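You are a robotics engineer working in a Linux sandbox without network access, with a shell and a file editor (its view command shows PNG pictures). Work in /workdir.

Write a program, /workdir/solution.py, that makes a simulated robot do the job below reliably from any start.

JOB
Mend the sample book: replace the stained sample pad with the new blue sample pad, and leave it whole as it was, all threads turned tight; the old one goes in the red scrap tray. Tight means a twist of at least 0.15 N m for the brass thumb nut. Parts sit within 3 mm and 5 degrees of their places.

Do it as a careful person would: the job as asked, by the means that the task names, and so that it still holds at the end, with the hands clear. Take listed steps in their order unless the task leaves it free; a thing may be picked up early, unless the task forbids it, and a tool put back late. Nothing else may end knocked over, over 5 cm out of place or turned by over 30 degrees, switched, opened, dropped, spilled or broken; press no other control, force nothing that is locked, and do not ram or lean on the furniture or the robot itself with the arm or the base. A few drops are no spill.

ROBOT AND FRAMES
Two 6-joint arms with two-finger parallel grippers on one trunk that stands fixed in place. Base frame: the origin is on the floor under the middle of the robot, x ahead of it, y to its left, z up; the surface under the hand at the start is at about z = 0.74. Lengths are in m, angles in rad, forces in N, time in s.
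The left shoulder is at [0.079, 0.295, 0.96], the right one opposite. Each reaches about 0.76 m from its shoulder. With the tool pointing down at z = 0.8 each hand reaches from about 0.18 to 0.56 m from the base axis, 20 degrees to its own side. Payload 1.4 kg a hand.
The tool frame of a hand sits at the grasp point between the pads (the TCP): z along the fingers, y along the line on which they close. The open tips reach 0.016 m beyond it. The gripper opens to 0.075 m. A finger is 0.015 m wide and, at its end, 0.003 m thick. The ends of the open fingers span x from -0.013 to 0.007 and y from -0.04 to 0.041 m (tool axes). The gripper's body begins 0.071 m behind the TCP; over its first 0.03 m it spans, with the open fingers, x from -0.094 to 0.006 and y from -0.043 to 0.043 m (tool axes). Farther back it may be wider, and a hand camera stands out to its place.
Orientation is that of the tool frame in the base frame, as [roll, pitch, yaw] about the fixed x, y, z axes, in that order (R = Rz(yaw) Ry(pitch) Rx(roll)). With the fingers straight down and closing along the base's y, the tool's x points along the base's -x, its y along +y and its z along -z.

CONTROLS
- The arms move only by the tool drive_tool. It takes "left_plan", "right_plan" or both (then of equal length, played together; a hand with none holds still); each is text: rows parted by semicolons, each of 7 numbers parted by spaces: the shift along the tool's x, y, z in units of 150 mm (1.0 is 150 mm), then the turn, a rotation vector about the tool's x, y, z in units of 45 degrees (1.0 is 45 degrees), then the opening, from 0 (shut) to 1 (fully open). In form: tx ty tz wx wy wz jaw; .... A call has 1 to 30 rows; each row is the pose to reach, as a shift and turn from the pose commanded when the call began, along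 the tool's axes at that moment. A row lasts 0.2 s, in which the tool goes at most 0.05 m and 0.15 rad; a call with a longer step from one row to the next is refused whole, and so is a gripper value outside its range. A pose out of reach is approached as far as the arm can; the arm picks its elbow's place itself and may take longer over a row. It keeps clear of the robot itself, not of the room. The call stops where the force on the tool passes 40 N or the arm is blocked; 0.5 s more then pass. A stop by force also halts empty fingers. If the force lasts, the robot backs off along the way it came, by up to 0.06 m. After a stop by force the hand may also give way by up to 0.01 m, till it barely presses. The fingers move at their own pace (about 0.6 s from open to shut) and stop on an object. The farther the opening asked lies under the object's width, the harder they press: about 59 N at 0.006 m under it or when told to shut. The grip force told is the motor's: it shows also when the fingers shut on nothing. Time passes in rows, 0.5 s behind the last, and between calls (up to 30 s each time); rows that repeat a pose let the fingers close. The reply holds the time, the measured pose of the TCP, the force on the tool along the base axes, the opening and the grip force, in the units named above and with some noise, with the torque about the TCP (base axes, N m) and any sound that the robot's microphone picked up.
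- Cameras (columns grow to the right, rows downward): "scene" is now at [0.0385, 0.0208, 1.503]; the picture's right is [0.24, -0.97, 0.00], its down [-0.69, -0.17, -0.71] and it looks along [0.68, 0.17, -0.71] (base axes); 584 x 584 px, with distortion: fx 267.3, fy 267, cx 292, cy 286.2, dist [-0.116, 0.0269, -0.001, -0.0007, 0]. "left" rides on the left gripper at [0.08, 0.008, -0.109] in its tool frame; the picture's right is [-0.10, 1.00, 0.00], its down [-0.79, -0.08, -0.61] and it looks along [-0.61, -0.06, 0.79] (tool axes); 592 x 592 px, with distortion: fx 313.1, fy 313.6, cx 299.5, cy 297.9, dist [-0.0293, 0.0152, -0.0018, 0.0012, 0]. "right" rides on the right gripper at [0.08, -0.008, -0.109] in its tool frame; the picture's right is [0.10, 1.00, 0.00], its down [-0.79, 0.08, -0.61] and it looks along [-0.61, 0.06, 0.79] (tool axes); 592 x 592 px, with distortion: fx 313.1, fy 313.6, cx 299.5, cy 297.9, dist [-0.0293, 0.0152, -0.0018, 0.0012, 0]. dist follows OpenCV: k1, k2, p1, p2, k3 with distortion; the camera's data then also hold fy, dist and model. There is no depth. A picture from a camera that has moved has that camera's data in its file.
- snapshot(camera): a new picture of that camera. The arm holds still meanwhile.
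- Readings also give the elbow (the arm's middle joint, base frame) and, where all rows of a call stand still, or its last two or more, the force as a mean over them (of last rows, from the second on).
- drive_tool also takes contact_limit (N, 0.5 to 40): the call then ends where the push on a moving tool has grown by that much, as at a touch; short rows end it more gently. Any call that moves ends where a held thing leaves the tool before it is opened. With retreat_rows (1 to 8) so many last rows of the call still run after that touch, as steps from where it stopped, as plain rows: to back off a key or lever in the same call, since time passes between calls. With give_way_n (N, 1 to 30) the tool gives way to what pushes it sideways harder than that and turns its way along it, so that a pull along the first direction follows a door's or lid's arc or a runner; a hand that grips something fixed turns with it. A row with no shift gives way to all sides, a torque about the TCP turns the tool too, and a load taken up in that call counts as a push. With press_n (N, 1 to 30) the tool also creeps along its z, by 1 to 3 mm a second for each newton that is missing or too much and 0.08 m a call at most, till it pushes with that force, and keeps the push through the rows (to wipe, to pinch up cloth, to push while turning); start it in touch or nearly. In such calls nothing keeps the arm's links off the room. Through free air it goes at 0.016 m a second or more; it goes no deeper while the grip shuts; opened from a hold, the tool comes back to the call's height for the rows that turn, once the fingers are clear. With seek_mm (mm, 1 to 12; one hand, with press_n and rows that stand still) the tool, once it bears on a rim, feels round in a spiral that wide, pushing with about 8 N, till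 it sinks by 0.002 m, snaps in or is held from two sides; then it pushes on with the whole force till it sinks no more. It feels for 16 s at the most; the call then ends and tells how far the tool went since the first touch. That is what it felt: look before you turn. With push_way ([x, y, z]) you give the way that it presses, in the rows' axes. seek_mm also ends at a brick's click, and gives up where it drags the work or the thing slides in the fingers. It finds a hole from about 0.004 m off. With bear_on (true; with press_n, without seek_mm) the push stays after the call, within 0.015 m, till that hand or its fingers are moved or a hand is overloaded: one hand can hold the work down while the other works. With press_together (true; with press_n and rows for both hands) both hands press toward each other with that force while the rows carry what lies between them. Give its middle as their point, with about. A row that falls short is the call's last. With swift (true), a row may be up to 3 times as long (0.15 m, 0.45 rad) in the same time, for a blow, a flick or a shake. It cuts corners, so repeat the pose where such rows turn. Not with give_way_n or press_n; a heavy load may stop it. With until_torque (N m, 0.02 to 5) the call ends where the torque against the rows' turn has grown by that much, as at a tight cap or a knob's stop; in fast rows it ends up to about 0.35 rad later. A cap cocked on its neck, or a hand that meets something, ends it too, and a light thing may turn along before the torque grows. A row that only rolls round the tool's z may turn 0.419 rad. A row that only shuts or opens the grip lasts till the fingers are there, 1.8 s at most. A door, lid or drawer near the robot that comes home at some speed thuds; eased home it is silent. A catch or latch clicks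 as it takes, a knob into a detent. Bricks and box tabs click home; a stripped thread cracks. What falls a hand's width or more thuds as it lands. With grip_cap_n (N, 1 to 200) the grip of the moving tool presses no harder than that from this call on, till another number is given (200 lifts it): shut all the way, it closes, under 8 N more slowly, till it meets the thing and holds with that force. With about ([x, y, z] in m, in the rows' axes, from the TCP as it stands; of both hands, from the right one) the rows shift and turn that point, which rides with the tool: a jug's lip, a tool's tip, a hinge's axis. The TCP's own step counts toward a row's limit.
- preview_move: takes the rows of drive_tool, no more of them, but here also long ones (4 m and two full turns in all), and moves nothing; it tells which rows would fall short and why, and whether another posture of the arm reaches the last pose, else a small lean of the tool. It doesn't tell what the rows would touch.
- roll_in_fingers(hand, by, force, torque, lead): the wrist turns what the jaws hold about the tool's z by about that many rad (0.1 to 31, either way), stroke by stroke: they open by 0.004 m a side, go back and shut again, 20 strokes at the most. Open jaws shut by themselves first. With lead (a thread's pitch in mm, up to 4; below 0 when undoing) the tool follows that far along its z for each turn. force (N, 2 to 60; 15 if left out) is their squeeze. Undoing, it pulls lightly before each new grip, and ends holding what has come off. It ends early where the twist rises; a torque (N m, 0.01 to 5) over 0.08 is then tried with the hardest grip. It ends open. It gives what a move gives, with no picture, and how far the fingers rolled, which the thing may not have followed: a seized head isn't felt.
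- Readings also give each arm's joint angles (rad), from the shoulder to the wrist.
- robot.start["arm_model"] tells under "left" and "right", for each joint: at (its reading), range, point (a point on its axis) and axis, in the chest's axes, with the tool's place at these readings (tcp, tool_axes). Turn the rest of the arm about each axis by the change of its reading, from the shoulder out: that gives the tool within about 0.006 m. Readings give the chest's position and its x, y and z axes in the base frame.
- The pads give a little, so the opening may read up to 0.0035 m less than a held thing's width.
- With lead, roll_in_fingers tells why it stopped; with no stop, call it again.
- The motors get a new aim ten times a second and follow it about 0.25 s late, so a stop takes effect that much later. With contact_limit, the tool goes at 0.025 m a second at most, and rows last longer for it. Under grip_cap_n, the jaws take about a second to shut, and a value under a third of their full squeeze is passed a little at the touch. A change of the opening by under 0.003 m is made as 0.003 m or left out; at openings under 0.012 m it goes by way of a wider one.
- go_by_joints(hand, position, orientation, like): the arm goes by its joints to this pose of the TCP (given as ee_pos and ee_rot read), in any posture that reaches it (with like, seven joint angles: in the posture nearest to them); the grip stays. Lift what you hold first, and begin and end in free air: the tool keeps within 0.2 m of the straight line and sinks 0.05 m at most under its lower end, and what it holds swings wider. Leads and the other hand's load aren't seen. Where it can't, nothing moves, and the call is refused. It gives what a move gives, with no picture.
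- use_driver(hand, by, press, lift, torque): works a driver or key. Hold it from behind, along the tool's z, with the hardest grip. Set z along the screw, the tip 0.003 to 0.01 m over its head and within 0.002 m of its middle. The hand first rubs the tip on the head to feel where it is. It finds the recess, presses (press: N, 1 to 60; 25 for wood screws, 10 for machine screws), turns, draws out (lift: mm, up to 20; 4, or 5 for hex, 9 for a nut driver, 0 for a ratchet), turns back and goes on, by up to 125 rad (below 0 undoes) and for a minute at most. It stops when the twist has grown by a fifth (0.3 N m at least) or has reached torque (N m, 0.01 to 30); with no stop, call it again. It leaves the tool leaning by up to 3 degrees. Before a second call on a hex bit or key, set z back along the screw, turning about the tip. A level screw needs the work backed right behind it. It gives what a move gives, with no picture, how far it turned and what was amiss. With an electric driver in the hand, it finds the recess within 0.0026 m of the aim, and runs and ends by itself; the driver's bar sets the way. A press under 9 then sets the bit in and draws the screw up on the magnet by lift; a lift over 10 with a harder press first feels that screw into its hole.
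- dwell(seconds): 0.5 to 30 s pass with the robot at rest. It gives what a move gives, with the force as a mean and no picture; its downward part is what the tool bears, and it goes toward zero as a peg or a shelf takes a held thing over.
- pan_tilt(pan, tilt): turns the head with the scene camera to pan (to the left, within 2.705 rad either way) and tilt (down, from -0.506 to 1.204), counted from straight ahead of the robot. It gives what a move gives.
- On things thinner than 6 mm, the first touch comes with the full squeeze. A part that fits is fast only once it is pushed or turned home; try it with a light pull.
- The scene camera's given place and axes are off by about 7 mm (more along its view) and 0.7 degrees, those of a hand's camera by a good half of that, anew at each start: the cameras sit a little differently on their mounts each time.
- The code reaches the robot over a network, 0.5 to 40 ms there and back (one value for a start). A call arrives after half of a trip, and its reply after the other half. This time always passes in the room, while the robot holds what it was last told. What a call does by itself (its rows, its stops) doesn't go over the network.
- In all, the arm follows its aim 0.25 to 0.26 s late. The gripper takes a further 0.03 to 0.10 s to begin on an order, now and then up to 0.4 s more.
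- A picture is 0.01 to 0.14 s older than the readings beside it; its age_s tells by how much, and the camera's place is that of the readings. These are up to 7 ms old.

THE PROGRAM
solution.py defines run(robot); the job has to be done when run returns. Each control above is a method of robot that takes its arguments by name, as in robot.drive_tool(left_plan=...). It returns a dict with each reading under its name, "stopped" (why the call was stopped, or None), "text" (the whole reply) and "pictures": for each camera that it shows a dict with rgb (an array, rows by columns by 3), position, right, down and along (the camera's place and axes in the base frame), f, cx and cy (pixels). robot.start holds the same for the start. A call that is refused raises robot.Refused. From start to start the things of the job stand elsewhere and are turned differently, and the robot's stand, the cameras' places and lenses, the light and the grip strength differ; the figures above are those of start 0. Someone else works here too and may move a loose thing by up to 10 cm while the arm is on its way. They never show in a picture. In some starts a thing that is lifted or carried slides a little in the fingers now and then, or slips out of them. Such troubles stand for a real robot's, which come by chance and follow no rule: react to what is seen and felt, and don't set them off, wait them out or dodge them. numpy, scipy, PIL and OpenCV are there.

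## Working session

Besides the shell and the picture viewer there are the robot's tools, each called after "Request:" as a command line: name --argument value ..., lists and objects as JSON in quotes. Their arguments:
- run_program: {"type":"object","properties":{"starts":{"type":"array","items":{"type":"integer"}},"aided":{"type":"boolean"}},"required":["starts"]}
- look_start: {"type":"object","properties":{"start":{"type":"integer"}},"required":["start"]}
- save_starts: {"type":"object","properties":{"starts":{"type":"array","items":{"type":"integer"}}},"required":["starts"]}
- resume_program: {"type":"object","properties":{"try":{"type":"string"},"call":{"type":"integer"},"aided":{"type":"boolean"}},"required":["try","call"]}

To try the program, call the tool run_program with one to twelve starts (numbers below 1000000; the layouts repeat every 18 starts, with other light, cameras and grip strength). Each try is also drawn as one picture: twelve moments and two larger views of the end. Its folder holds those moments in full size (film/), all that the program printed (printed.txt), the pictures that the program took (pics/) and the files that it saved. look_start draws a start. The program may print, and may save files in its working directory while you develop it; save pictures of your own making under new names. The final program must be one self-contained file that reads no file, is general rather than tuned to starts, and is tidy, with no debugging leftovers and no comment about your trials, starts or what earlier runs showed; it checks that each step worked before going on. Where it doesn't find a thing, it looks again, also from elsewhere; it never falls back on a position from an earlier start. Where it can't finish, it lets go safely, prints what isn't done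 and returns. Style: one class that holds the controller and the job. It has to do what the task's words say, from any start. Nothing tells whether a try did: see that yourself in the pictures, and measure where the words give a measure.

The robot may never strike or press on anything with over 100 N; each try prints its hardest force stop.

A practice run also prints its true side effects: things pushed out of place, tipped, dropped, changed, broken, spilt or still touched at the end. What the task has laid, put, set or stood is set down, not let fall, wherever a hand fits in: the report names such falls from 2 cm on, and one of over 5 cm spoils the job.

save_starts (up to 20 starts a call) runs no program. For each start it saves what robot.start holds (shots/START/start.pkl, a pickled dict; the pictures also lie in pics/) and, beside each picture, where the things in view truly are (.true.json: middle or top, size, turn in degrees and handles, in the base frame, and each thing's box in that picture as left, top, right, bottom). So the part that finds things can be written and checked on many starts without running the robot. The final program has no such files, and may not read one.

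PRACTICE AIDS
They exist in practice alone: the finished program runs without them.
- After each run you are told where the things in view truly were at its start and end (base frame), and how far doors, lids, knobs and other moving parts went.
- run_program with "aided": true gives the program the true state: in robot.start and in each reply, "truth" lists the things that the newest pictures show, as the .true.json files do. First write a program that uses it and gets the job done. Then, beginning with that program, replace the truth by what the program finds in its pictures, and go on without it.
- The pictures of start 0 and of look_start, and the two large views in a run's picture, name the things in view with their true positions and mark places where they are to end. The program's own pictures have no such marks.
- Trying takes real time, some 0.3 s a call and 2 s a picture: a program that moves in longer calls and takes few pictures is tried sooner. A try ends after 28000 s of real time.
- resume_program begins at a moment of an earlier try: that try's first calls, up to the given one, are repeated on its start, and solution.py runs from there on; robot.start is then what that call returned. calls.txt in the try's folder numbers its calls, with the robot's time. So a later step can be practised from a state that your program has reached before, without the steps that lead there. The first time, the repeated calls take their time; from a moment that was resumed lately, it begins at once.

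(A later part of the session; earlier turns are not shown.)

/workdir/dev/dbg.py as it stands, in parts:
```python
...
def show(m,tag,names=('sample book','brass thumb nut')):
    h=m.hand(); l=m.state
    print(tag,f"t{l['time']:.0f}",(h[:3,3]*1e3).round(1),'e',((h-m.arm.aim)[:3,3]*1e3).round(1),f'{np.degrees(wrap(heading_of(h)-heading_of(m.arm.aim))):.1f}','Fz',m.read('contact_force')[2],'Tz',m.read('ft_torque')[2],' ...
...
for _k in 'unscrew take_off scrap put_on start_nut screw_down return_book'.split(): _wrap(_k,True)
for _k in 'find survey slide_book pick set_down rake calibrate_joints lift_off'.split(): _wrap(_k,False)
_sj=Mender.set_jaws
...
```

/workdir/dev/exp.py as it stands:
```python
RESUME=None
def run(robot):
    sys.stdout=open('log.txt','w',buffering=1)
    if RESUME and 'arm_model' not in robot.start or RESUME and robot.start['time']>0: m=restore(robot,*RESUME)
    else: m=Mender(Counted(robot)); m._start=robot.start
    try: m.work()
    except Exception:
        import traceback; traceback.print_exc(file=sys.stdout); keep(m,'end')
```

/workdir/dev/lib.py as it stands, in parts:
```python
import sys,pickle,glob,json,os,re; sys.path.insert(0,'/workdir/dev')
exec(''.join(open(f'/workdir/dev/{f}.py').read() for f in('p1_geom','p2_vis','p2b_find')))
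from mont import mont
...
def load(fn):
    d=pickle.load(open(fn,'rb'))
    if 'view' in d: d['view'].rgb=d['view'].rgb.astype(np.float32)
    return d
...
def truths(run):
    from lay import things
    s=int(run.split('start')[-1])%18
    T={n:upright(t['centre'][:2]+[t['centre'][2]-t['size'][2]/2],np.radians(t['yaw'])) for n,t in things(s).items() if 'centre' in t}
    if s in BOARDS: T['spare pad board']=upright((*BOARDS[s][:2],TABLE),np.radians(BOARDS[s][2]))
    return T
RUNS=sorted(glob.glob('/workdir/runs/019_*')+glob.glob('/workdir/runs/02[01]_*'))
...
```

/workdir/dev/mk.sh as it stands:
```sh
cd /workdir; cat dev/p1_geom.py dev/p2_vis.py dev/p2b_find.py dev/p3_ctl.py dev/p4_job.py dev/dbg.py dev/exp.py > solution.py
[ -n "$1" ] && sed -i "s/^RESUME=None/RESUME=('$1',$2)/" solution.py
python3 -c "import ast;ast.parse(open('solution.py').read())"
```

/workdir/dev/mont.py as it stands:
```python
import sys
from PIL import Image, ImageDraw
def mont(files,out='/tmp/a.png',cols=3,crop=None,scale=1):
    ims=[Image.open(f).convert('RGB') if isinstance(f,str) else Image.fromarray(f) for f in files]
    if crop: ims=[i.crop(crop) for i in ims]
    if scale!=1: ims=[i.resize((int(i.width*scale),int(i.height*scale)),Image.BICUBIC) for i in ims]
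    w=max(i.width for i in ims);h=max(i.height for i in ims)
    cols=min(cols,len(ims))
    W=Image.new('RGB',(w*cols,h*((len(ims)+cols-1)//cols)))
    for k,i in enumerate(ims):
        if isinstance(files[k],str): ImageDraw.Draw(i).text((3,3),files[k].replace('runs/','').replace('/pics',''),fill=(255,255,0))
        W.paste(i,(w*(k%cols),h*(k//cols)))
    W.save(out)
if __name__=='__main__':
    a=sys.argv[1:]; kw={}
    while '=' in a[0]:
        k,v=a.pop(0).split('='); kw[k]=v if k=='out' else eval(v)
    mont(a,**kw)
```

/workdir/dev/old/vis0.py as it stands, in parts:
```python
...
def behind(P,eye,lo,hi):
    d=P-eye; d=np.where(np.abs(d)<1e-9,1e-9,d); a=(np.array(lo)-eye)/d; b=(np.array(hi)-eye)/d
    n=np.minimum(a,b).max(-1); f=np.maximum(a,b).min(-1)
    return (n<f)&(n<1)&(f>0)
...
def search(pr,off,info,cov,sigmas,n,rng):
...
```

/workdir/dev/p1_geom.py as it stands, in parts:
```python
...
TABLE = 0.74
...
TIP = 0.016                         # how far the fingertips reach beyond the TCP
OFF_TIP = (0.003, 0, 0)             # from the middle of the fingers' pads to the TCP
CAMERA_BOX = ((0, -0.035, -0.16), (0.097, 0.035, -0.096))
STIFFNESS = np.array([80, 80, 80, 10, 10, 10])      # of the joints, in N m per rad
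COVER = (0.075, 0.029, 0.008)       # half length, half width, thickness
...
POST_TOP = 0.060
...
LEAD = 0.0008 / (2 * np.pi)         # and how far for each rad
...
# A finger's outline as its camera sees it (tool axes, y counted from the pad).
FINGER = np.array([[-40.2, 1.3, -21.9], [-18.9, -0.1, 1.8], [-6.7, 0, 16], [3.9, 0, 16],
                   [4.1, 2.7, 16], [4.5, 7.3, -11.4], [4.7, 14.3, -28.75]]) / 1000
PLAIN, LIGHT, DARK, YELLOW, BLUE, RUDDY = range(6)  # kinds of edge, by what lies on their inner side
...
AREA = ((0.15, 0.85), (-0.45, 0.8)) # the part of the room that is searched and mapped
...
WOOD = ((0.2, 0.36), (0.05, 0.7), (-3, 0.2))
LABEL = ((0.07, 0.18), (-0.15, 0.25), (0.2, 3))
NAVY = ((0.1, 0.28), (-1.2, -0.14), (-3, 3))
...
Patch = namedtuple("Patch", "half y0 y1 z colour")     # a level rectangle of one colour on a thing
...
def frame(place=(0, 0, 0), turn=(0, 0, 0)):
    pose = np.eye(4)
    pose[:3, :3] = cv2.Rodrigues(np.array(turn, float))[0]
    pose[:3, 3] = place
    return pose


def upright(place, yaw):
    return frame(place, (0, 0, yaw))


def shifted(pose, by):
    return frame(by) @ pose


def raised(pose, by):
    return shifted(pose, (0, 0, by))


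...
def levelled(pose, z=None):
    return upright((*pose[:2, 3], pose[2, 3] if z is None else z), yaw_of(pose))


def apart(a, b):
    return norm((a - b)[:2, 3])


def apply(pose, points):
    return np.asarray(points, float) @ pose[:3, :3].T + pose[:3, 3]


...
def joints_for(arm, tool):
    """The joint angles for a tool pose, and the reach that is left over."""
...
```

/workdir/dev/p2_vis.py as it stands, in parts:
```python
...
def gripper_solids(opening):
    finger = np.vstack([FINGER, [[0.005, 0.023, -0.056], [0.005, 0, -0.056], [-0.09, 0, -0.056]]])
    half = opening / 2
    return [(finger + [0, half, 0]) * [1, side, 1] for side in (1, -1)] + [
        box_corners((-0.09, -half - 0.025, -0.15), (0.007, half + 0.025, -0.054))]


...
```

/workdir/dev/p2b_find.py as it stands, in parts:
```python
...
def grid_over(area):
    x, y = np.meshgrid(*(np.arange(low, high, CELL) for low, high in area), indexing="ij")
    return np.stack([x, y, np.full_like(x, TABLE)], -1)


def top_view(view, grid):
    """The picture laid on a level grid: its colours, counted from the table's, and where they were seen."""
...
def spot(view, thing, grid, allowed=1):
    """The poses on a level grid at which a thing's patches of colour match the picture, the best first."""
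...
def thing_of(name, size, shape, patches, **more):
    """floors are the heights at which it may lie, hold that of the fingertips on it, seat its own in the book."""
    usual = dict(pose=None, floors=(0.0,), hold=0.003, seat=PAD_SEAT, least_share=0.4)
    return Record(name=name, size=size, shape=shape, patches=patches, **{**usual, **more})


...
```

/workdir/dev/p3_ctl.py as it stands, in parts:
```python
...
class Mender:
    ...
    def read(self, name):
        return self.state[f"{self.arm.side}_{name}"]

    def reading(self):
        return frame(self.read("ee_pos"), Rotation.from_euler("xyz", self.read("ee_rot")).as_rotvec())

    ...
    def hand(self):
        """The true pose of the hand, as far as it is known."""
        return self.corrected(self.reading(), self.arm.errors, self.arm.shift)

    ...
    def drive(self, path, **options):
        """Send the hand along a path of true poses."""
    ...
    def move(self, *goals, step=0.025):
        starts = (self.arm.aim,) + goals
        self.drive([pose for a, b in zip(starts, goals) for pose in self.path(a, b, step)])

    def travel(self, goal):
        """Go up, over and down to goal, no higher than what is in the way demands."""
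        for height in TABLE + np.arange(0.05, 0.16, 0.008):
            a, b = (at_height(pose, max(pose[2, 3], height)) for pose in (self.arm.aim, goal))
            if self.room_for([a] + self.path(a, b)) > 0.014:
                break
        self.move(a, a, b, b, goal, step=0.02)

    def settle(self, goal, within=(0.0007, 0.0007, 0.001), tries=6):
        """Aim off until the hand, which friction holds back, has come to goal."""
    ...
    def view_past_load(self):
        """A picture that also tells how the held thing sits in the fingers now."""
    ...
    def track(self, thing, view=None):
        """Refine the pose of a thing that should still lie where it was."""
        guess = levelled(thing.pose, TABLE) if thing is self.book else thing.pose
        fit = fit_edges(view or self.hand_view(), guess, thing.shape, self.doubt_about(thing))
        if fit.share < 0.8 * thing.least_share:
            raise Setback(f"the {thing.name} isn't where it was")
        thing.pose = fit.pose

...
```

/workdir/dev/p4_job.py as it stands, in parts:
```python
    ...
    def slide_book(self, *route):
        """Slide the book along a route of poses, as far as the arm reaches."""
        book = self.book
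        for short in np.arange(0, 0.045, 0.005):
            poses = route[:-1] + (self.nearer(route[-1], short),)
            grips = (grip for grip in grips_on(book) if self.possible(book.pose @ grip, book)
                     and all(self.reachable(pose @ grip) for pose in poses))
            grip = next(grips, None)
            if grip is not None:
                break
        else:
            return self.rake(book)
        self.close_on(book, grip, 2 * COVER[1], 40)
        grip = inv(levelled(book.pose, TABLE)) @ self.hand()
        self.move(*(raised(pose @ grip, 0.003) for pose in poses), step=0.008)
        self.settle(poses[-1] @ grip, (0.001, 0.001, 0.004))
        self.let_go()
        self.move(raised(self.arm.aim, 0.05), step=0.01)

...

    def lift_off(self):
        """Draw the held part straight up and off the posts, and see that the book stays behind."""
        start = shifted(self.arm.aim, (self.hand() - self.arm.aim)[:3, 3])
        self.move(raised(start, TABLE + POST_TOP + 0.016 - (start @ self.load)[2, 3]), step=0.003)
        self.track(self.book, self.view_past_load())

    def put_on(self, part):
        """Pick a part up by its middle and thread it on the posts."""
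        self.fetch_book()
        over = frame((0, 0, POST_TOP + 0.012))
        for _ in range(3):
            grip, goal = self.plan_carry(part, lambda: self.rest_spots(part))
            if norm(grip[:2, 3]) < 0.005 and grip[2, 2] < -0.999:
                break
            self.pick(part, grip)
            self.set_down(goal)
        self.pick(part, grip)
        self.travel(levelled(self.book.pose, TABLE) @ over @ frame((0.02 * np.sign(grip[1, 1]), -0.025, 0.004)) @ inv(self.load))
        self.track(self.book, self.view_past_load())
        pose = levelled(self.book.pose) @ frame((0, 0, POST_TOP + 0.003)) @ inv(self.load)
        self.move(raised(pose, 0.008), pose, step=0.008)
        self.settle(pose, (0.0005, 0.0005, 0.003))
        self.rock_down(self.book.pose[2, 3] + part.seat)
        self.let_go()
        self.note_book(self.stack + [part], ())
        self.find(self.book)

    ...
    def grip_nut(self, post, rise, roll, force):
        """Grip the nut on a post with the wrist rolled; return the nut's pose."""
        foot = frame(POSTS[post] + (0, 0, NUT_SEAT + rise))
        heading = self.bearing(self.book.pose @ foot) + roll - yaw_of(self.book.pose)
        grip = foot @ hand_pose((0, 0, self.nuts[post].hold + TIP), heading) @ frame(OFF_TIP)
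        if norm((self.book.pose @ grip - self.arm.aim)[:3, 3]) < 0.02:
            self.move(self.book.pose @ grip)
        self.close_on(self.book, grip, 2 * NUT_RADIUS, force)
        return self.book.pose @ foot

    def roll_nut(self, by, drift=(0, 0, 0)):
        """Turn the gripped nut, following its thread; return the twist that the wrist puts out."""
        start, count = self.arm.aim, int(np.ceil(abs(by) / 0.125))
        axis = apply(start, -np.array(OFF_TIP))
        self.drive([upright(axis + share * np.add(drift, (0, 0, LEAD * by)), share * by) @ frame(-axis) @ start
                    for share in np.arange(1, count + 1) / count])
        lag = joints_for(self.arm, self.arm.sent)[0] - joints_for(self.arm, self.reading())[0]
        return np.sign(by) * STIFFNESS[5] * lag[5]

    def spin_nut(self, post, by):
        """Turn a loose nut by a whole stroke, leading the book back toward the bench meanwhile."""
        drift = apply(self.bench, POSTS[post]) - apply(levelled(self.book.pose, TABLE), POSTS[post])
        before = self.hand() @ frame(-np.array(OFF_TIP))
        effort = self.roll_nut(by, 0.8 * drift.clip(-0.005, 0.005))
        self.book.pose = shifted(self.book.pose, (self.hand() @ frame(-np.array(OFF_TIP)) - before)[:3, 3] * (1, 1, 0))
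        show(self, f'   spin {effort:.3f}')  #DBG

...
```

View /tmp/a.png

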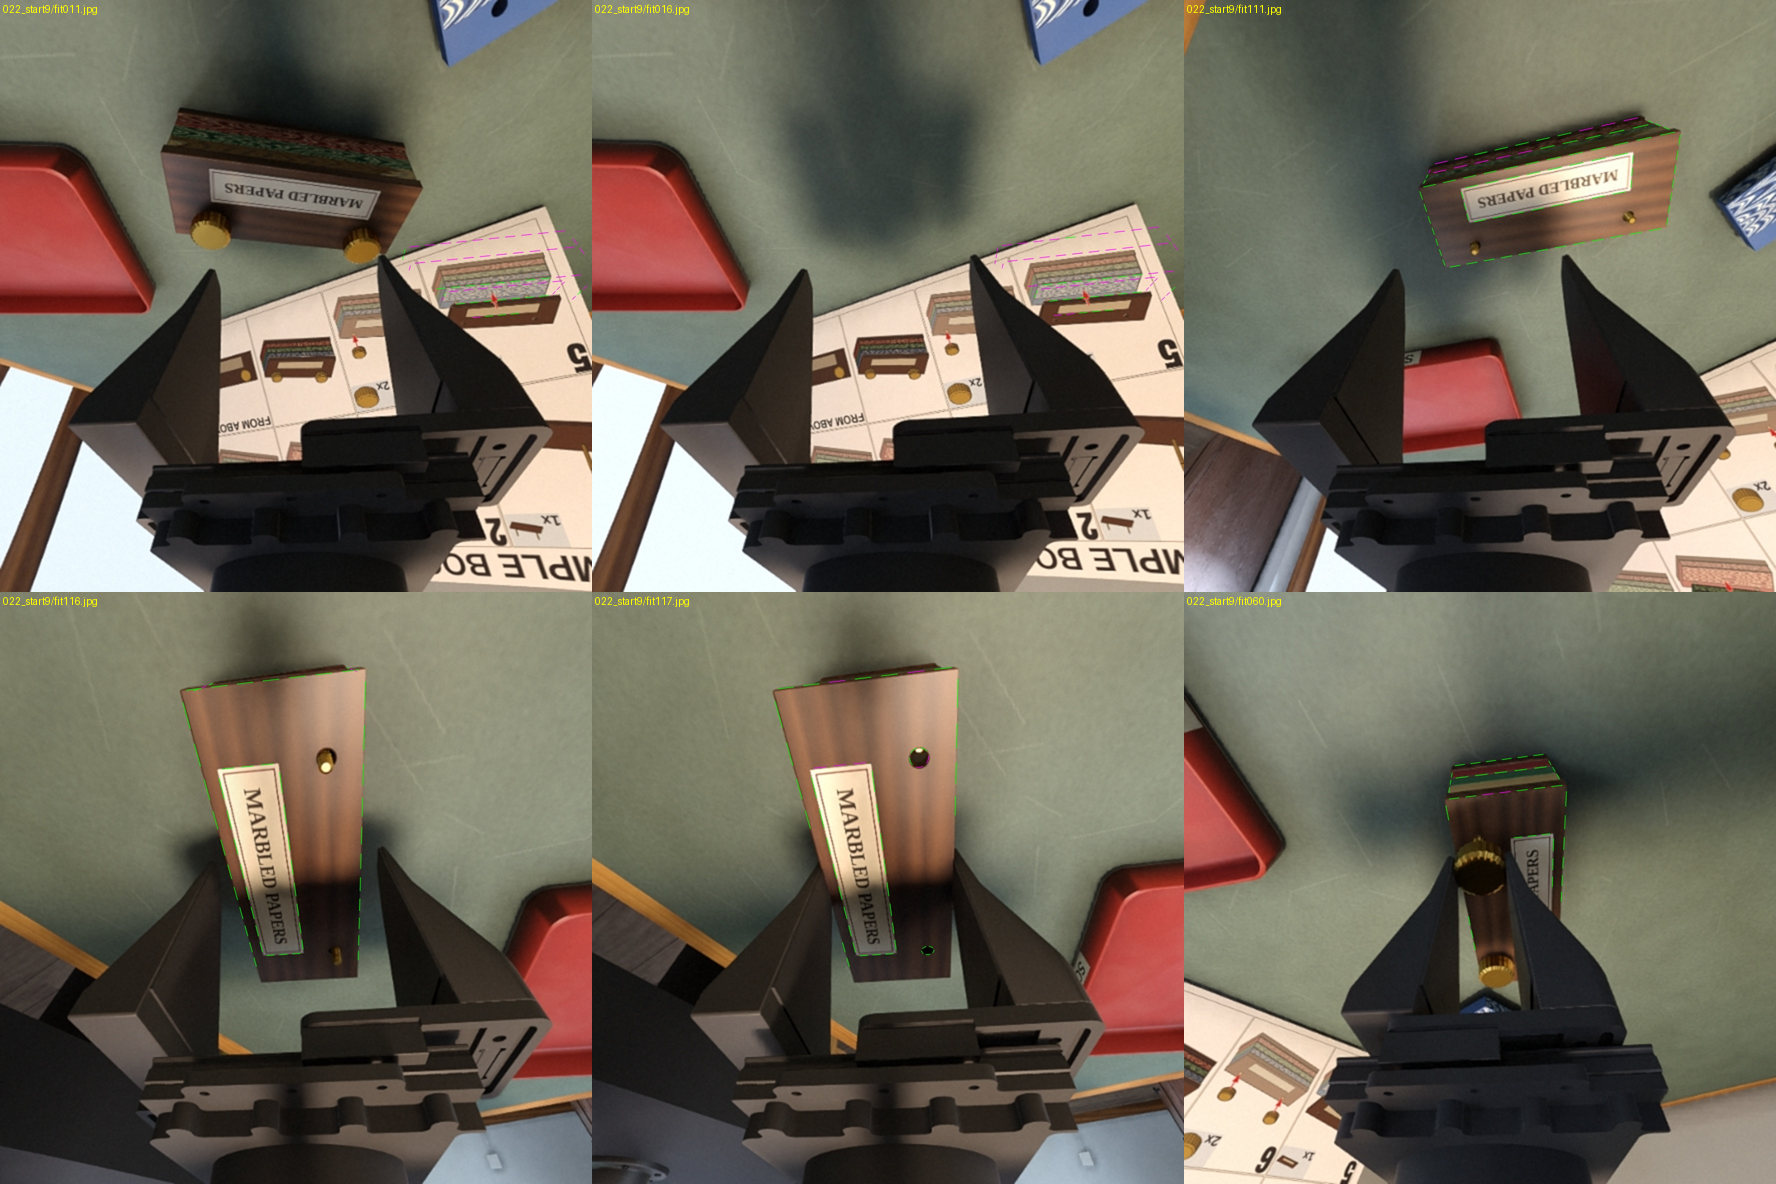

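```bash
cd /workdir && ls runs | tr '\n' ' '; grep -h "finger share" runs/*/log.txt | cut -c1-120 | tail -48; ls shots | tr '\n' ' '; grep -n "OFF\|0.003" dev/exp_dis.py dev/exp_ins.py | head
```

```text
003_start0 004_start0 005_start0 006_start0 007_start0 007_start10 007_start17 008_start0 009_start10 010_start10 011_start10 012_start10 013_start10 014_start10 015_start10 016_start10 017_start10 018_start0 018_start4 018_start8 019_start0 020_start19 020_start20 020_start21 020_start22 020_start23 020_start24 020_start25 020_start26 020_start27 021_start28 021_start29 021_start30 021_start31 021_start32 021_start33 021_start34 021_start35 022_start9     fit009 finger share 0.88 n 37 at [-0.  0. -0.] 0.0 moved [-0.  0. -0.] [ 0.  -0.1  0. ]
    fit010 finger share 0.85 n 36 at [-0.1  0.  -0.1] 0.1 moved [-0.1  0.  -0.1] [ 0.  -0.1  0.1]
    fit011 finger share 0.84 n 35 at [ 0.   0.  -0.2] 0.1 moved [ 0.   0.  -0.2] [ 0.1 -0.   0.1]
    fit012 finger share 0.85 n 36 at [-0.1  0.2 -0.1] 0.3 moved [-0.1  0.2 -0.1] [ 0.2 -0.3  0.3]
    fit013 finger share 0.88 n 37 at [-0.   0.   0.1] 0.1 moved [-0.   0.   0.1] [ 0.1 -0.1  0.1]
    fit014 finger share 0.86 n 36 at [-0.1  0.   0.1] 0.0 moved [-0.1  0.   0.1] [ 0.1 -0.2  0. ]
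    fit001 finger share 0.95 n 40 at [-0.1  1.   0. ] -0.1 moved [-0.1  1.   0. ] [-0.1 -0.  -0.1]
    fit002 finger share 0.90 n 38 at [-1.8  0.9  7.9] 0.1 moved [-1.8  0.9  7.9] [0.2 0.4 0.1]
    fit009 finger share 0.96 n 40 at [-0.   0.1 -0. ] 0.1 moved [-0.   0.1 -0. ] [0.1 0.1 0.1]
    fit010 finger share 0.95 n 40 at [ 0.  0. -0.] 0.1 moved [ 0.  0. -0.] [0.  0.1 0.1]
    fit011 finger share 0.91 n 38 at [ 0.   0.  -0.1] 0.1 moved [ 0.   0.  -0.1] [0.1 0.1 0.1]
    fit012 finger share 0.97 n 41 at [-0.  0. -0.] 0.1 moved [-0.  0. -0.] [0.1 0.1 0.1]
    fit013 finger share 0.95 n 40 at [-0.  0.  0.] 0.1 moved [-0.  0.  0.] [0.1 0.1 0.1]
    fit014 finger share 0.87 n 36 at [ 0.   0.  -0.1] 0.1 moved [ 0.   0.  -0.1] [0.1 0.1 0.1]
    fit001 finger share 0.93 n 39 at [ 3.  -0.3  0.3] 0.4 moved [ 3.  -0.3  0.3] [-0.  -0.2  0.4]
    fit002 finger share 0.92 n 38 at [ 0.1 -0.1 -5.5] -0.1 moved [ 0.1 -0.1 -5.5] [-0.  -0.2 -0.1]
    fit009 finger share 0.88 n 37 at [ 0.  -0.1  0. ] -0.2 moved [ 0.  -0.1  0. ] [-0.1 -0.  -0.2]
    fit010 finger share 0.91 n 38 at [ 0.  -0.  -0.1] -0.1 moved [ 0.  -0.  -0.1] [-0.2 -0.1 -0.1]
    fit011 finger share 0.75 n 32 at [-0.  -0.   0.1] -0.0 moved [-0.  -0.   0.1] [-0. -0. -0.]
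    fit012 finger share 0.85 n 36 at [-0. -0. -0.] -0.0 moved [-0. -0. -0.] [-0.1 -0.2 -0. ]
    fit013 finger share 0.93 n 39 at [-0.  -0.   0.1] -0.1 moved [-0.  -0.   0.1] [-0.  -0.  -0.1]
    fit014 finger share 0.83 n 35 at [-0.1 -0.   0.2] 0.0 moved [-0.1 -0.   0.2] [-0.1 -0.   0. ]
    fit001 finger share 0.91 n 38 at [ 4.8  5.4 -4.7] 0.0 moved [ 4.8  5.4 -4.7] [ 0.2 -0.2  0. ]
    fit002 finger share 0.93 n 39 at [ 0.4  1.5 -3.3] -0.1 moved [ 0.4  1.5 -3.3] [-0.  -0.2 -0.1]
    fit009 finger share 0.95 n 40 at [ 0.1 -0.  -0.1] -0.1 moved [ 0.1 -0.  -0.1] [-0.   0.  -0.1]
    fit010 finger share 0.87 n 36 at [-0. -0. -0.] 0.1 moved [-0. -0. -0.] [ 0.  -0.   0.1]
    fit011 finger share 0.91 n 38 at [ 0.1  0.  -0.2] 0.0 moved [ 0.1  0.  -0.2] [ 0. -0.  0.]
    fit012 finger share 0.94 n 39 at [ 0. -0. -0.] -0.0 moved [ 0. -0. -0.] [ 0. -0. -0.]
    fit013 finger share 0.92 n 39 at [-0.  0.  0.] 0.1 moved [-0.  0.  0.] [ 0.  -0.1  0.1]
    fit014 finger share 0.86 n 36 at [ 0.1 -0.  -0.1] 0.0 moved [ 0.1 -0.  -0.1] [ 0. -0.  0.]
    fit001 finger share 0.93 n 39 at [ 0.1 -0.4  3.1] 0.1 moved [ 0.1 -0.4  3.1] [0.  0.3 0.1]
    fit002 finger share 0.93 n 39 at [  6.4   1.5 -12.3] -0.3 moved [  6.4   1.5 -12.3] [-0.2  0.2 -0.3]
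    fit009 finger share 0.96 n 40 at [ 0.  -0.  -0.1] -0.1 moved [ 0.  -0.  -0.1] [-0.1  0.  -0.1]
    fit010 finger share 0.97 n 41 at [ 0.1 -0.1 -0.1] -0.1 moved [ 0.1 -0.1 -0.1] [-0.2  0.  -0.1]
    fit011 finger share 0.95 n 40 at [ 0.  -0.1 -0.1] -0.1 moved [ 0.  -0.1 -0.1] [-0.1  0.1 -0.1]
    fit012 finger share 0.95 n 40 at [ 0.  -0.  -0.1] -0.1 moved [ 0.  -0.  -0.1] [-0.1  0.  -0.1]
    fit013 finger share 0.94 n 39 at [ 0.  -0.1  0. ] -0.1 moved [ 0.  -0.1  0. ] [-0.1  0.  -0.1]
    fit014 finger share 0.96 n 40 at [ 0.  -0.1 -0. ] -0.1 moved [ 0.  -0.1 -0. ] [-0.1  0.1 -0.1]
    fit001 finger share 0.91 n 38 at [ 3.  -0.2  1.1] -0.0 moved [ 3.  -0.2  1.1] [ 0.2  0.5 -0. ]
    fit002 finger share 0.93 n 39 at [-0.4 -2.5 -6.9] 0.2 moved [-0.4 -2.5 -6.9] [ 0.3 -0.1  0.2]
    fit009 finger share 0.94 n 39 at [-0.   0.1  0. ] 0.1 moved [-0.   0.1  0. ] [0.1 0.  0.1]
    fit010 finger share 0.95 n 40 at [ 0.   0.  -0.1] 0.1 moved [ 0.   0.  -0.1] [0.1 0.  0.1]
    fit011 finger share 0.91 n 38 at [-0.   0.1 -0.1] 0.1 moved [-0.   0.1 -0.1] [0.1 0.  0.1]
    fit012 finger share 0.96 n 40 at [ 0.   0.1 -0.1] 0.1 moved [ 0.   0.1 -0.1] [0.1 0.  0.1]
    fit013 finger share 0.94 n 39 at [-0.   0.1  0. ] 0.2 moved [-0.   0.1  0. ] [0.2 0.  0.2]
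    fit014 finger share 0.86 n 36 at [-0.  0. -0.] 0.1 moved [-0.  0. -0.] [0.1 0.1 0.1]
    fit001 finger share 0.80 n 34 at [ 5.8 -0.8 -3.4] -0.1 moved [ 5.8 -0.8 -3.4] [ 0.3 -0.2 -0.1]
    fit002 finger share 0.96 n 40 at [ 2.3 -0.3 -3. ] 0.1 moved [ 2.3 -0.3 -3. ] [-0.  -0.   0.1]
0 1 10 11 12 13 14 15 16 17 18 2 22 26 3 4 40 5 6 7 8 9 
```

```bash
cd /workdir && cat > /tmp/s.py <<'E'
import re,glob,numpy as np
np.set_printoptions(precision=2,suppress=True)
R=[]
for f in sorted(glob.glob('runs/019*/log.txt')+glob.glob('runs/02*/log.txt')):
    for l in open(f):
        m=re.search(r'fit00[12] finger.*moved \[(.*?)\] \[(.*?)\]',l)
        if m: R.append([float(x) for x in (m[1]+' '+m[2]).split()])
R=np.array(R); print(len(R)); print(R.mean(0),R.std(0),R.std(0)/len(R)**.5); print(R[0::2].mean(0),R[1::2].mean(0))
E
python3 /tmp/s.py; grep -h "^calib" runs/019*/log.txt runs/02*/log.txt runs/018*/log.txt| cut -c1-200
```

```text
38
[ 1.9   0.01 -0.77  0.1   0.03  0.03] [3.46 2.25 4.01 0.18 0.21 0.18] [0.56 0.37 0.65 0.03 0.03 0.03]
[1.55 0.23 0.46 0.13 0.04 0.01] [ 2.24 -0.2  -1.99  0.08  0.02  0.05]
calib 6 [-0.   -0.94  1.46  1.17 -0.25 -5.12] [-0.0004 -0.0083  0.0019  0.0053] 17.645581811468016
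calib 6 [ 0.04 -0.75  1.41  0.98  0.94 -1.94] [-0.0008 -0.005   0.0028  0.007 ] 17.282723670099298
calib 6 [-0.01 -1.34  2.28  0.47  0.88 -0.07] [-0.0011 -0.0058  0.0022  0.0003] 26.711221057257216
calib 6 [ 0.08 -0.99  1.6   1.23  2.27  0.92] [-0.0005 -0.0064  0.0053 -0.0004] 20.59626980848982
calib 6 [ 0.05 -1.51  2.42  0.43  0.45 -2.71] [-0.0014 -0.0082  0.0026  0.0006] 19.955334667854213
calib 6 [ 0.09 -1.23  1.5  -1.69  0.86 -0.16] [0.0003 0.004  0.002  0.011 ] 19.314248147386728
calib 6 [-0.08 -0.84  0.68 -3.02 -0.83  3.78] [-0.0006  0.0137 -0.0061 -0.0092] 16.582506845143236
calib 6 [ 0.2  -0.9   0.71 -2.36  2.15  0.47] [-0.0009  0.0112  0.0043  0.0009] 15.26458206245963
calib 6 [-0.08 -0.81  1.65  1.75  0.19 -3.63] [-0.0016 -0.0107  0.0019 -0.0085] 24.243381866410253
calib 6 [-0.03 -1.11  1.61 -1.59 -0.55 -1.45] [-0.0008  0.0037 -0.0019 -0.0066] 15.891794745481217
calib 6 [ 0.02 -1.09  1.17 -1.3   0.27  1.12] [ 0.0001  0.0029 -0.0001 -0.0007] 16.966812833341493
calib 6 [ 0.25 -0.98  0.8  -2.96  2.51 -1.63] [-0.0002  0.0126  0.0077  0.0056] 21.34040369792686
calib 6 [-0.03 -1.03  1.57 -0.25 -0.25  0.41] [ 0.0001 -0.0024 -0.0014  0.0103] 22.29637467329512
calib 6 [-0.06 -1.24  2.   -1.28  0.21  4.42] [-0.0007  0.0012 -0.0023 -0.0041] 18.343469201311645
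calib 6 [-0.07 -0.45  1.37  2.82  0.5  -1.02] [-0.0008 -0.0128  0.0015  0.0035] 18.30829004614519
calib 6 [ 0.07 -0.73  0.31 -4.58  0.01 -2.03] [-0.      0.0209 -0.0013 -0.0144] 20.856357694665554
calib 6 [-0.11 -0.95  1.68  1.96 -0.39  0.6 ] [-0.0013 -0.0108 -0.0009  0.0064] 16.872098566019005
calib 6 [-0.12 -1.13  1.96  1.78 -0.36  0.85] [-0.0005 -0.0142 -0.0013 -0.0061] 20.05462080954202
calib 6 [-0.01 -1.07  1.63 -1.65 -0.63 -1.26] [-0.0001  0.0008 -0.0004 -0.0001  0.0028 -0.0211] 19.924296786358216
calib 6 [ 0.   -0.62  0.94 -1.56 -0.44 -1.2 ] [-0.0026  0.0004  0.0016  0.0003  0.0007  0.0035] 17.175532052859182
calib 6 [-0.   -1.04  1.64  1.13 -0.2  -5.31] [-0.0001 -0.009   0.0023  0.0026] 23.085722990451988
calib 6 [ 0.06 -0.99  1.73  0.68  0.58 -2.45] [ 0.0001 -0.0065  0.0024  0.0073] 19.092592686247034
calib 5 [-0.08 -0.56  1.23  1.83  0.03 -4.01] [-0.0009 -0.0097  0.0017 -0.0116] 18.067415412716052
```

```bash
cd /workdir && python3 - <<'E'
import re
def sub(f,a,b,n=1):
    s=open(f).read(); assert s.count(a)>=1,(f,a); assert n==0 or s.count(a)==n,(f,a,s.count(a)); open(f,'w').write(s.replace(a,b))
open('dev/ed.py','w').write('''def sub(f,a,b,n=1):
    f=f'/workdir/dev/{f}.py'; s=open(f).read(); assert s.count(a)>=1,(f,a); assert n==0 or s.count(a)==n,(f,a,s.count(a)); open(f,'w').write(s.replace(a,b))
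def fn(f,name,text):
    """replace the function or method name"""
    import re
    f=f'/workdir/dev/{f}.py'; s=open(f).read(); m=re.search(r'^( *)def '+name+r'\\(',s,re.M); assert m,name
    e=re.compile(r'\\n\\n+(?= {0,%d}\\S)|\\n*\\Z'%len(m[1])).search(s,m.end())
    open(f,'w').write(s[:m.start()]+text.strip('\\n')+s[e.start():] if text else s[:m.start()]+s[e.end():])
''')
E
cd dev && python3 - <<'E'
from ed import *
sub('p1_geom',"OFF_TIP = (0.003, 0, 0)             # from the middle of the fingers' pads to the TCP\n","")
sub('p1_geom',"""[[-40.2, 1.3, -21.9], [-18.9, -0.1, 1.8], [-6.7, 0, 16], [3.9, 0, 16],
                   [4.1, 2.7, 16], [4.5, 7.3, -11.4], [4.7, 14.3, -28.75]]""","""[[-38.1, 1.3, -21.9], [-16.8, -0.1, 1.8], [-4.6, 0, 16], [6.0, 0, 16],
                   [6.2, 2.7, 16], [6.6, 7.3, -11.4], [6.8, 14.3, -28.75]]""")
sub('p2_vis',"[[0.005, 0.023, -0.056], [0.005, 0, -0.056], [-0.09, 0, -0.056]]","[[0.007, 0.023, -0.056], [0.007, 0, -0.056], [-0.09, 0, -0.056]]")
sub('p2b_find'," @ frame(OFF_TIP)","")
sub('p4_job'," @ frame(OFF_TIP)","",2)
E
cd /workdir; cat > /tmp/s.py <<'E'
exec(open('dev/lib.py').read())
ims=[]
for n in (11,26,107,111):
    d=load(f'runs/022_start9/fit{n:03d}.pkl'); v=d['view']; P=load(f'runs/022_start9/fit{ {11:13}.get(n,n):03d}.pkl')['pose']
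    for nm,(hx,y0,y1) in dict(wood=(.07,.004,.027),label=(.045,-.02,-.003)).items():
        g=grid_over(P[:2,3,None]+(-.2,.2))+(0,0,.052); c,seen=top_view(v,g); q=apply(inv(P),g)
        m=(abs(q[...,0])<hx)&(q[...,1]>y0)&(q[...,1]<y1); print(n,nm,np.percentile(c[m],[15,50,85],axis=0).T.round(2).tolist())
E
python3 /tmp/s.py
```

```text
11 wood [[-0.12, 0.24, 0.26], [0.12, 0.23, 0.81], [-1.34, -0.98, -0.52]]
11 label [[0.12, 0.13, 0.13], [-0.06, -0.05, -0.04], [-0.18, 0.02, 0.11]]
26 wood [[-0.11, 0.22, 0.23], [0.1, 0.21, 0.71], [-1.22, -0.83, -0.16]]
26 label [[0.11, 0.12, 0.12], [-0.04, 0.02, 0.08], [-0.16, 0.08, 0.25]]
107 wood [[0.21, 0.22, 0.23], [0.01, 0.14, 0.26], [-0.92, -0.64, -0.48]]
107 label [[0.11, 0.12, 0.13], [-0.05, 0.0, 0.07], [-0.12, 0.14, 0.29]]
111 wood [[0.21, 0.22, 0.23], [0.12, 0.26, 0.31], [-0.87, -0.49, -0.04]]
111 label [[0.08, 0.12, 0.13], [-0.03, 0.04, 0.08], [0.09, 0.38, 0.67]]
```

```bash
cd /workdir/dev && python3 - <<'E'
from ed import *
sub('p1_geom',"LABEL = ((0.07, 0.18), (-0.15, 0.25), (0.2, 3))","LABEL = ((0.07, 0.18), (-0.15, 0.25), (-0.15, 3))")
E
cd /workdir; ls runs/020_start19 | grep v_ | tr '\n' ' '; cat > /tmp/s.py <<'E'
exec(open('dev/lib.py').read())
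import time
book=thing_of('book',(*COVER[:2],.068),None,[Patch(0.075, 0.002, 0.029, 0.052, WOOD), Patch(0.05, -0.023, -0.001, 0.052, LABEL)])
for n in (11,26,107,111):
    d=load(f'runs/022_start9/fit{n:03d}.pkl'); v=d['view']; P=load(f'runs/022_start9/fit{ {11:13}.get(n,n):03d}.pkl')['pose']
    t=time.time(); print(n,[(round(float(m.score),2),round(apart(m.pose,P)*1e3)) for m in spot(v,book,grid_over(P[:2,3,None]+(-.2,.2)))],time.time()-t)
for r in RUNS:
    T=truths(r)['sample book']; ms=[]
    for k in range(0,8,2):
        v=load(f'{r}/v_look{k}.pkl')['view']; ms+=spot(v,book,grid_over(AREA))
    ms.sort(key=lambda m:-m.score); print(r[-7:],[(round(float(m.score),2),round(apart(m.pose,T)*1e3)) for m in ms[:6]])
E
python3 /tmp/s.py
```

```text
v_blue.pkl v_blue.png v_look0.pkl v_look0.png v_look1.pkl v_look1.png v_look2.pkl v_look2.png v_look3.pkl v_look3.png v_look4.pkl v_look4.png v_look5.pkl v_look5.png v_look6.pkl v_look6.png v_look7.pkl v_look7.png 11 [(0.52, 0), (0.35, 163), (0.29, 207)] 0.21007442474365234
26 [(0.56, 4)] 0.2120368480682373
107 [(0.67, 0)] 0.20709514617919922
111 [(0.77, 0)] 0.2079319953918457
_start0 [(0.62, 13), (0.57, 11), (0.53, 503), (0.52, 606), (0.49, 620), (0.48, 553)]
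start19 [(0.58, 11), (0.52, 13), (0.52, 18), (0.42, 27), (0.35, 552), (0.35, 93)]
start20 [(0.62, 15), (0.61, 23), (0.53, 581), (0.52, 19), (0.48, 543), (0.47, 13)]
start21 [(0.63, 15), (0.62, 13), (0.54, 16), (0.45, 593), (0.42, 363), (0.41, 543)]
start22 [(0.59, 14), (0.56, 15), (0.55, 14), (0.51, 28), (0.47, 586), (0.45, 653)]
start23 [(0.55, 4), (0.51, 3), (0.42, 30), (0.42, 509), (0.4, 618), (0.38, 3)]
start24 [(0.66, 7), (0.62, 6), (0.6, 6), (0.55, 47), (0.5, 597), (0.43, 364)]
start25 [(0.61, 9), (0.58, 9), (0.54, 13), (0.54, 13), (0.44, 425), (0.42, 595)]
start26 [(0.63, 17), (0.62, 14), (0.56, 22), (0.53, 32), (0.46, 457), (0.46, 367)]
start27 [(0.57, 8), (0.53, 44), (0.47, 5), (0.42, 339), (0.41, 538), (0.38, 14)]
start28 [(0.56, 1), (0.55, 1), (0.48, 1), (0.48, 605), (0.39, 536), (0.38, 588)]
start29 [(0.56, 6), (0.53, 10), (0.53, 50), (0.51, 11), (0.38, 306), (0.36, 617)]
start30 [(0.61, 3), (0.58, 8), (0.56, 18), (0.53, 520), (0.47, 388), (0.41, 327)]
start31 [(0.56, 13), (0.53, 10), (0.53, 75), (0.44, 4), (0.36, 540), (0.32, 537)]
start32 [(0.6, 15), (0.54, 21), (0.49, 50), (0.46, 26), (0.37, 515), (0.36, 560)]
start33 [(0.57, 42), (0.52, 16), (0.51, 16), (0.42, 486), (0.41, 551), (0.41, 589)]
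start34 [(0.53, 48), (0.53, 17), (0.5, 17), (0.49, 19), (0.28, 570), (0.26, 279)]
start35 [(0.6, 15), (0.59, 15), (0.41, 615), (0.39, 638), (0.36, 549), (0.34, 343)]
```

```bash
cd /workdir/dev && python3 - <<'E'
from ed import *
sub('p4_job',"""        self.settle(poses[-1] @ grip, (0.001, 0.001, 0.004))
""","""        self.settle(poses[-1] @ grip, (0.001, 0.001, 0.004))
        book.pose = poses[-1]
""")
fn('p4_job','roll_nut','''
    def roll_nut(self, by):
        """Turn the gripped nut, following its thread; return the twist that the wrist puts out."""
        start, count = self.arm.aim, int(np.ceil(abs(by) / 0.125))
        self.drive([start @ upright((0, 0, -LEAD * angle), -angle) for angle in np.linspace(0, by, count + 1)[1:]])
        lag = joints_for(self.arm, self.arm.sent)[0] - joints_for(self.arm, self.reading())[0]
        return np.sign(by) * STIFFNESS[5] * lag[5]
''')
fn('p4_job','spin_nut','''
    def spin_nut(self, post, by):
        effort = self.roll_nut(by)
        show(self, f'   spin {effort:.3f}')  #DBG
''')
fn('p4_job','lift_off','''
    def lift_off(self):
        """Draw the held part straight up and off the posts, and see that the book stays behind."""
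        start = shifted(self.arm.aim, (self.hand() - self.arm.aim)[:3, 3])
        clear = raised(start, TABLE + POST_TOP + 0.016 - (start @ self.load)[2, 3])
        self.move(clear, step=0.003)
        if self.held not in self.nuts:
            self.peek()
        self.track(self.book, self.view_past_load())

    def peek(self):
        """Carry the held part to where the book shows beside it."""
        aside = frame((0.02 * np.sign(self.load[1, 1]), -0.025, POST_TOP + 0.016))
        self.travel(levelled(self.book.pose, TABLE) @ aside @ inv(self.load))
''')
sub('p4_job',"""        self.travel(levelled(self.book.pose, TABLE) @ over @ frame((0.02 * np.sign(grip[1, 1]), -0.025, 0.004)) @ inv(self.load))
""","        self.peek()\n")
sub('p4_job',"        over = frame((0, 0, POST_TOP + 0.012))\n","")
E
cd ..; sh dev/mk.sh
```

```text
(no output)
```

Request:
run_program --starts '[9,1,10]' --aided true

```text
start 9: the program ran to its end; ended at 1038 s after 689 calls; force stops 0; side effects: sample blue is still touched; picture: runs/023_start9/film.png
truly, at the start (base frame, m): sample book middle [0.557, 0.114, 0.77], turned -125.0 degrees; red sample pad middle [0.557, 0.114, 0.754], turned -125.0 degrees; green sample pad middle [0.557, 0.114, 0.766], turned -125.0 degrees; blue sample pad middle [0.494, 0.287, 0.758], turned -83.0 degrees; front cover middle [0.557, 0.114, 0.788], turned -125.0 degrees; brass thumb nut middle [0.599, 0.145, 0.799], turned -125.0 degrees; brass thumb nut middle [0.542, 0.063, 0.799], turned -125.0 degrees; stained sample pad middle [0.557, 0.114, 0.778], turned -125.0 degrees; scrap tray top [0.499, -0.152, 0.744], turned -117.0 degrees; red scrap tray middle [0.499, -0.152, 0.755], turned -117.0 degrees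; spare pad board middle [0.484, 0.386, 0.746], turned -90.0 degrees
truly, at the end (base frame, m): sample book middle [0.378, 0.117, 0.77], turned 61.0 degrees; red sample pad middle [0.378, 0.116, 0.754], turned 61.0 degrees; green sample pad middle [0.378, 0.116, 0.766], turned 61.0 degrees; blue sample pad middle [0.381, 0.114, 0.807], turned -120.0 degrees; brass thumb nut middle [0.38, 0.333, 0.747], turned 146.0 degrees; brass thumb nut middle [0.331, 0.354, 0.747], turned 143.0 degrees; stained sample pad middle [0.501, -0.153, 0.75], turned 62.0 degrees; scrap tray top [0.499, -0.152, 0.744], turned -117.0 degrees; spare pad board middle [0.484, 0.386, 0.746], turned -90.0 degrees; red scrap tray middle [0.499, -0.152, 0.755], turned -117.0 degrees; sample book leaflet middle [0.791, 0.086, 0.873], turned -86.0 degrees

start 1: the program ran to its end; ended at 866 s after 610 calls; force stops 0; side effects: none; picture: runs/023_start1/film.png
truly, at the start (base frame, m): sample book middle [0.544, 0.118, 0.77], turned -137.0 degrees; red sample pad middle [0.544, 0.118, 0.754], turned -137.0 degrees; green sample pad middle [0.544, 0.118, 0.766], turned -137.0 degrees; blue sample pad middle [0.603, 0.295, 0.758], turned -55.0 degrees; front cover middle [0.544, 0.118, 0.788], turned -137.0 degrees; brass thumb nut middle [0.591, 0.14, 0.799], turned -137.0 degrees; brass thumb nut middle [0.518, 0.072, 0.799], turned -137.0 degrees; stained sample pad middle [0.544, 0.118, 0.778], turned -137.0 degrees; scrap tray top [0.565, -0.107, 0.744], turned -81.0 degrees; red scrap tray middle [0.565, -0.107, 0.755], turned -81.0 degrees; spare pad board middle [0.596, 0.343, 0.746], turned -107.0 degrees
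truly, at the end (base frame, m): sample book middle [0.38, 0.151, 0.77], turned -121.0 degrees; red sample pad middle [0.38, 0.151, 0.754], turned -121.0 degrees; green sample pad middle [0.38, 0.151, 0.766], turned -121.0 degrees; blue sample pad middle [0.603, 0.295, 0.758], turned -55.0 degrees; front cover middle [0.369, 0.425, 0.744], turned 0.0 degrees; brass thumb nut middle [0.391, 0.354, 0.747], turned -28.0 degrees; brass thumb nut middle [0.333, 0.355, 0.747], turned 145.0 degrees; stained sample pad middle [0.341, -0.028, 0.746], turned 0.0 degrees; red scrap tray middle [0.565, -0.107, 0.755], turned -81.0 degrees; spare pad board middle [0.596, 0.343, 0.746], turned -107.0 degrees

start 10: the program ran to its end; ended at 1032 s after 706 calls; force stops 0; side effects: sample blue is still touched; picture: runs/023_start10/film.png
truly, at the start (base frame, m): sample book middle [0.421, 0.186, 0.77], turned -100.0 degrees; red sample pad middle [0.421, 0.186, 0.754], turned -100.0 degrees; green sample pad middle [0.421, 0.186, 0.766], turned -100.0 degrees; blue sample pad middle [0.588, 0.508, 0.758], turned -109.0 degrees; front cover middle [0.421, 0.186, 0.788], turned -100.0 degrees; brass thumb nut middle [0.446, 0.232, 0.799], turned -100.0 degrees; brass thumb nut middle [0.428, 0.134, 0.799], turned -100.0 degrees; stained sample pad middle [0.421, 0.186, 0.778], turned -100.0 degrees; scrap tray top [0.481, -0.068, 0.744], turned -100.0 degrees; red scrap tray middle [0.481, -0.068, 0.755], turned -100.0 degrees; spare pad board middle [0.569, 0.51, 0.746], turned -92.0 degrees
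truly, at the end (base frame, m): sample book middle [0.392, 0.199, 0.77], turned 73.0 degrees; red sample pad middle [0.392, 0.199, 0.754], turned 73.0 degrees; green sample pad middle [0.392, 0.199, 0.766], turned 73.0 degrees; blue sample pad middle [0.391, 0.198, 0.807], turned -108.0 degrees; front cover middle [0.38, 0.426, 0.744], turned 0.0 degrees; brass thumb nut middle [0.392, 0.354, 0.747], turned 140.0 degrees; brass thumb nut middle [0.332, 0.355, 0.747], turned -41.0 degrees; stained sample pad middle [0.482, -0.069, 0.75], turned 80.0 degrees; scrap tray top [0.481, -0.068, 0.744], turned -100.0 degrees; red scrap tray middle [0.481, -0.068, 0.755], turned -100.0 degrees; spare pad board middle [0.569, 0.51, 0.746], turned -92.0 degrees; sample book leaflet middle [0.779, 0.123, 0.873], turned -104.0 degrees
```

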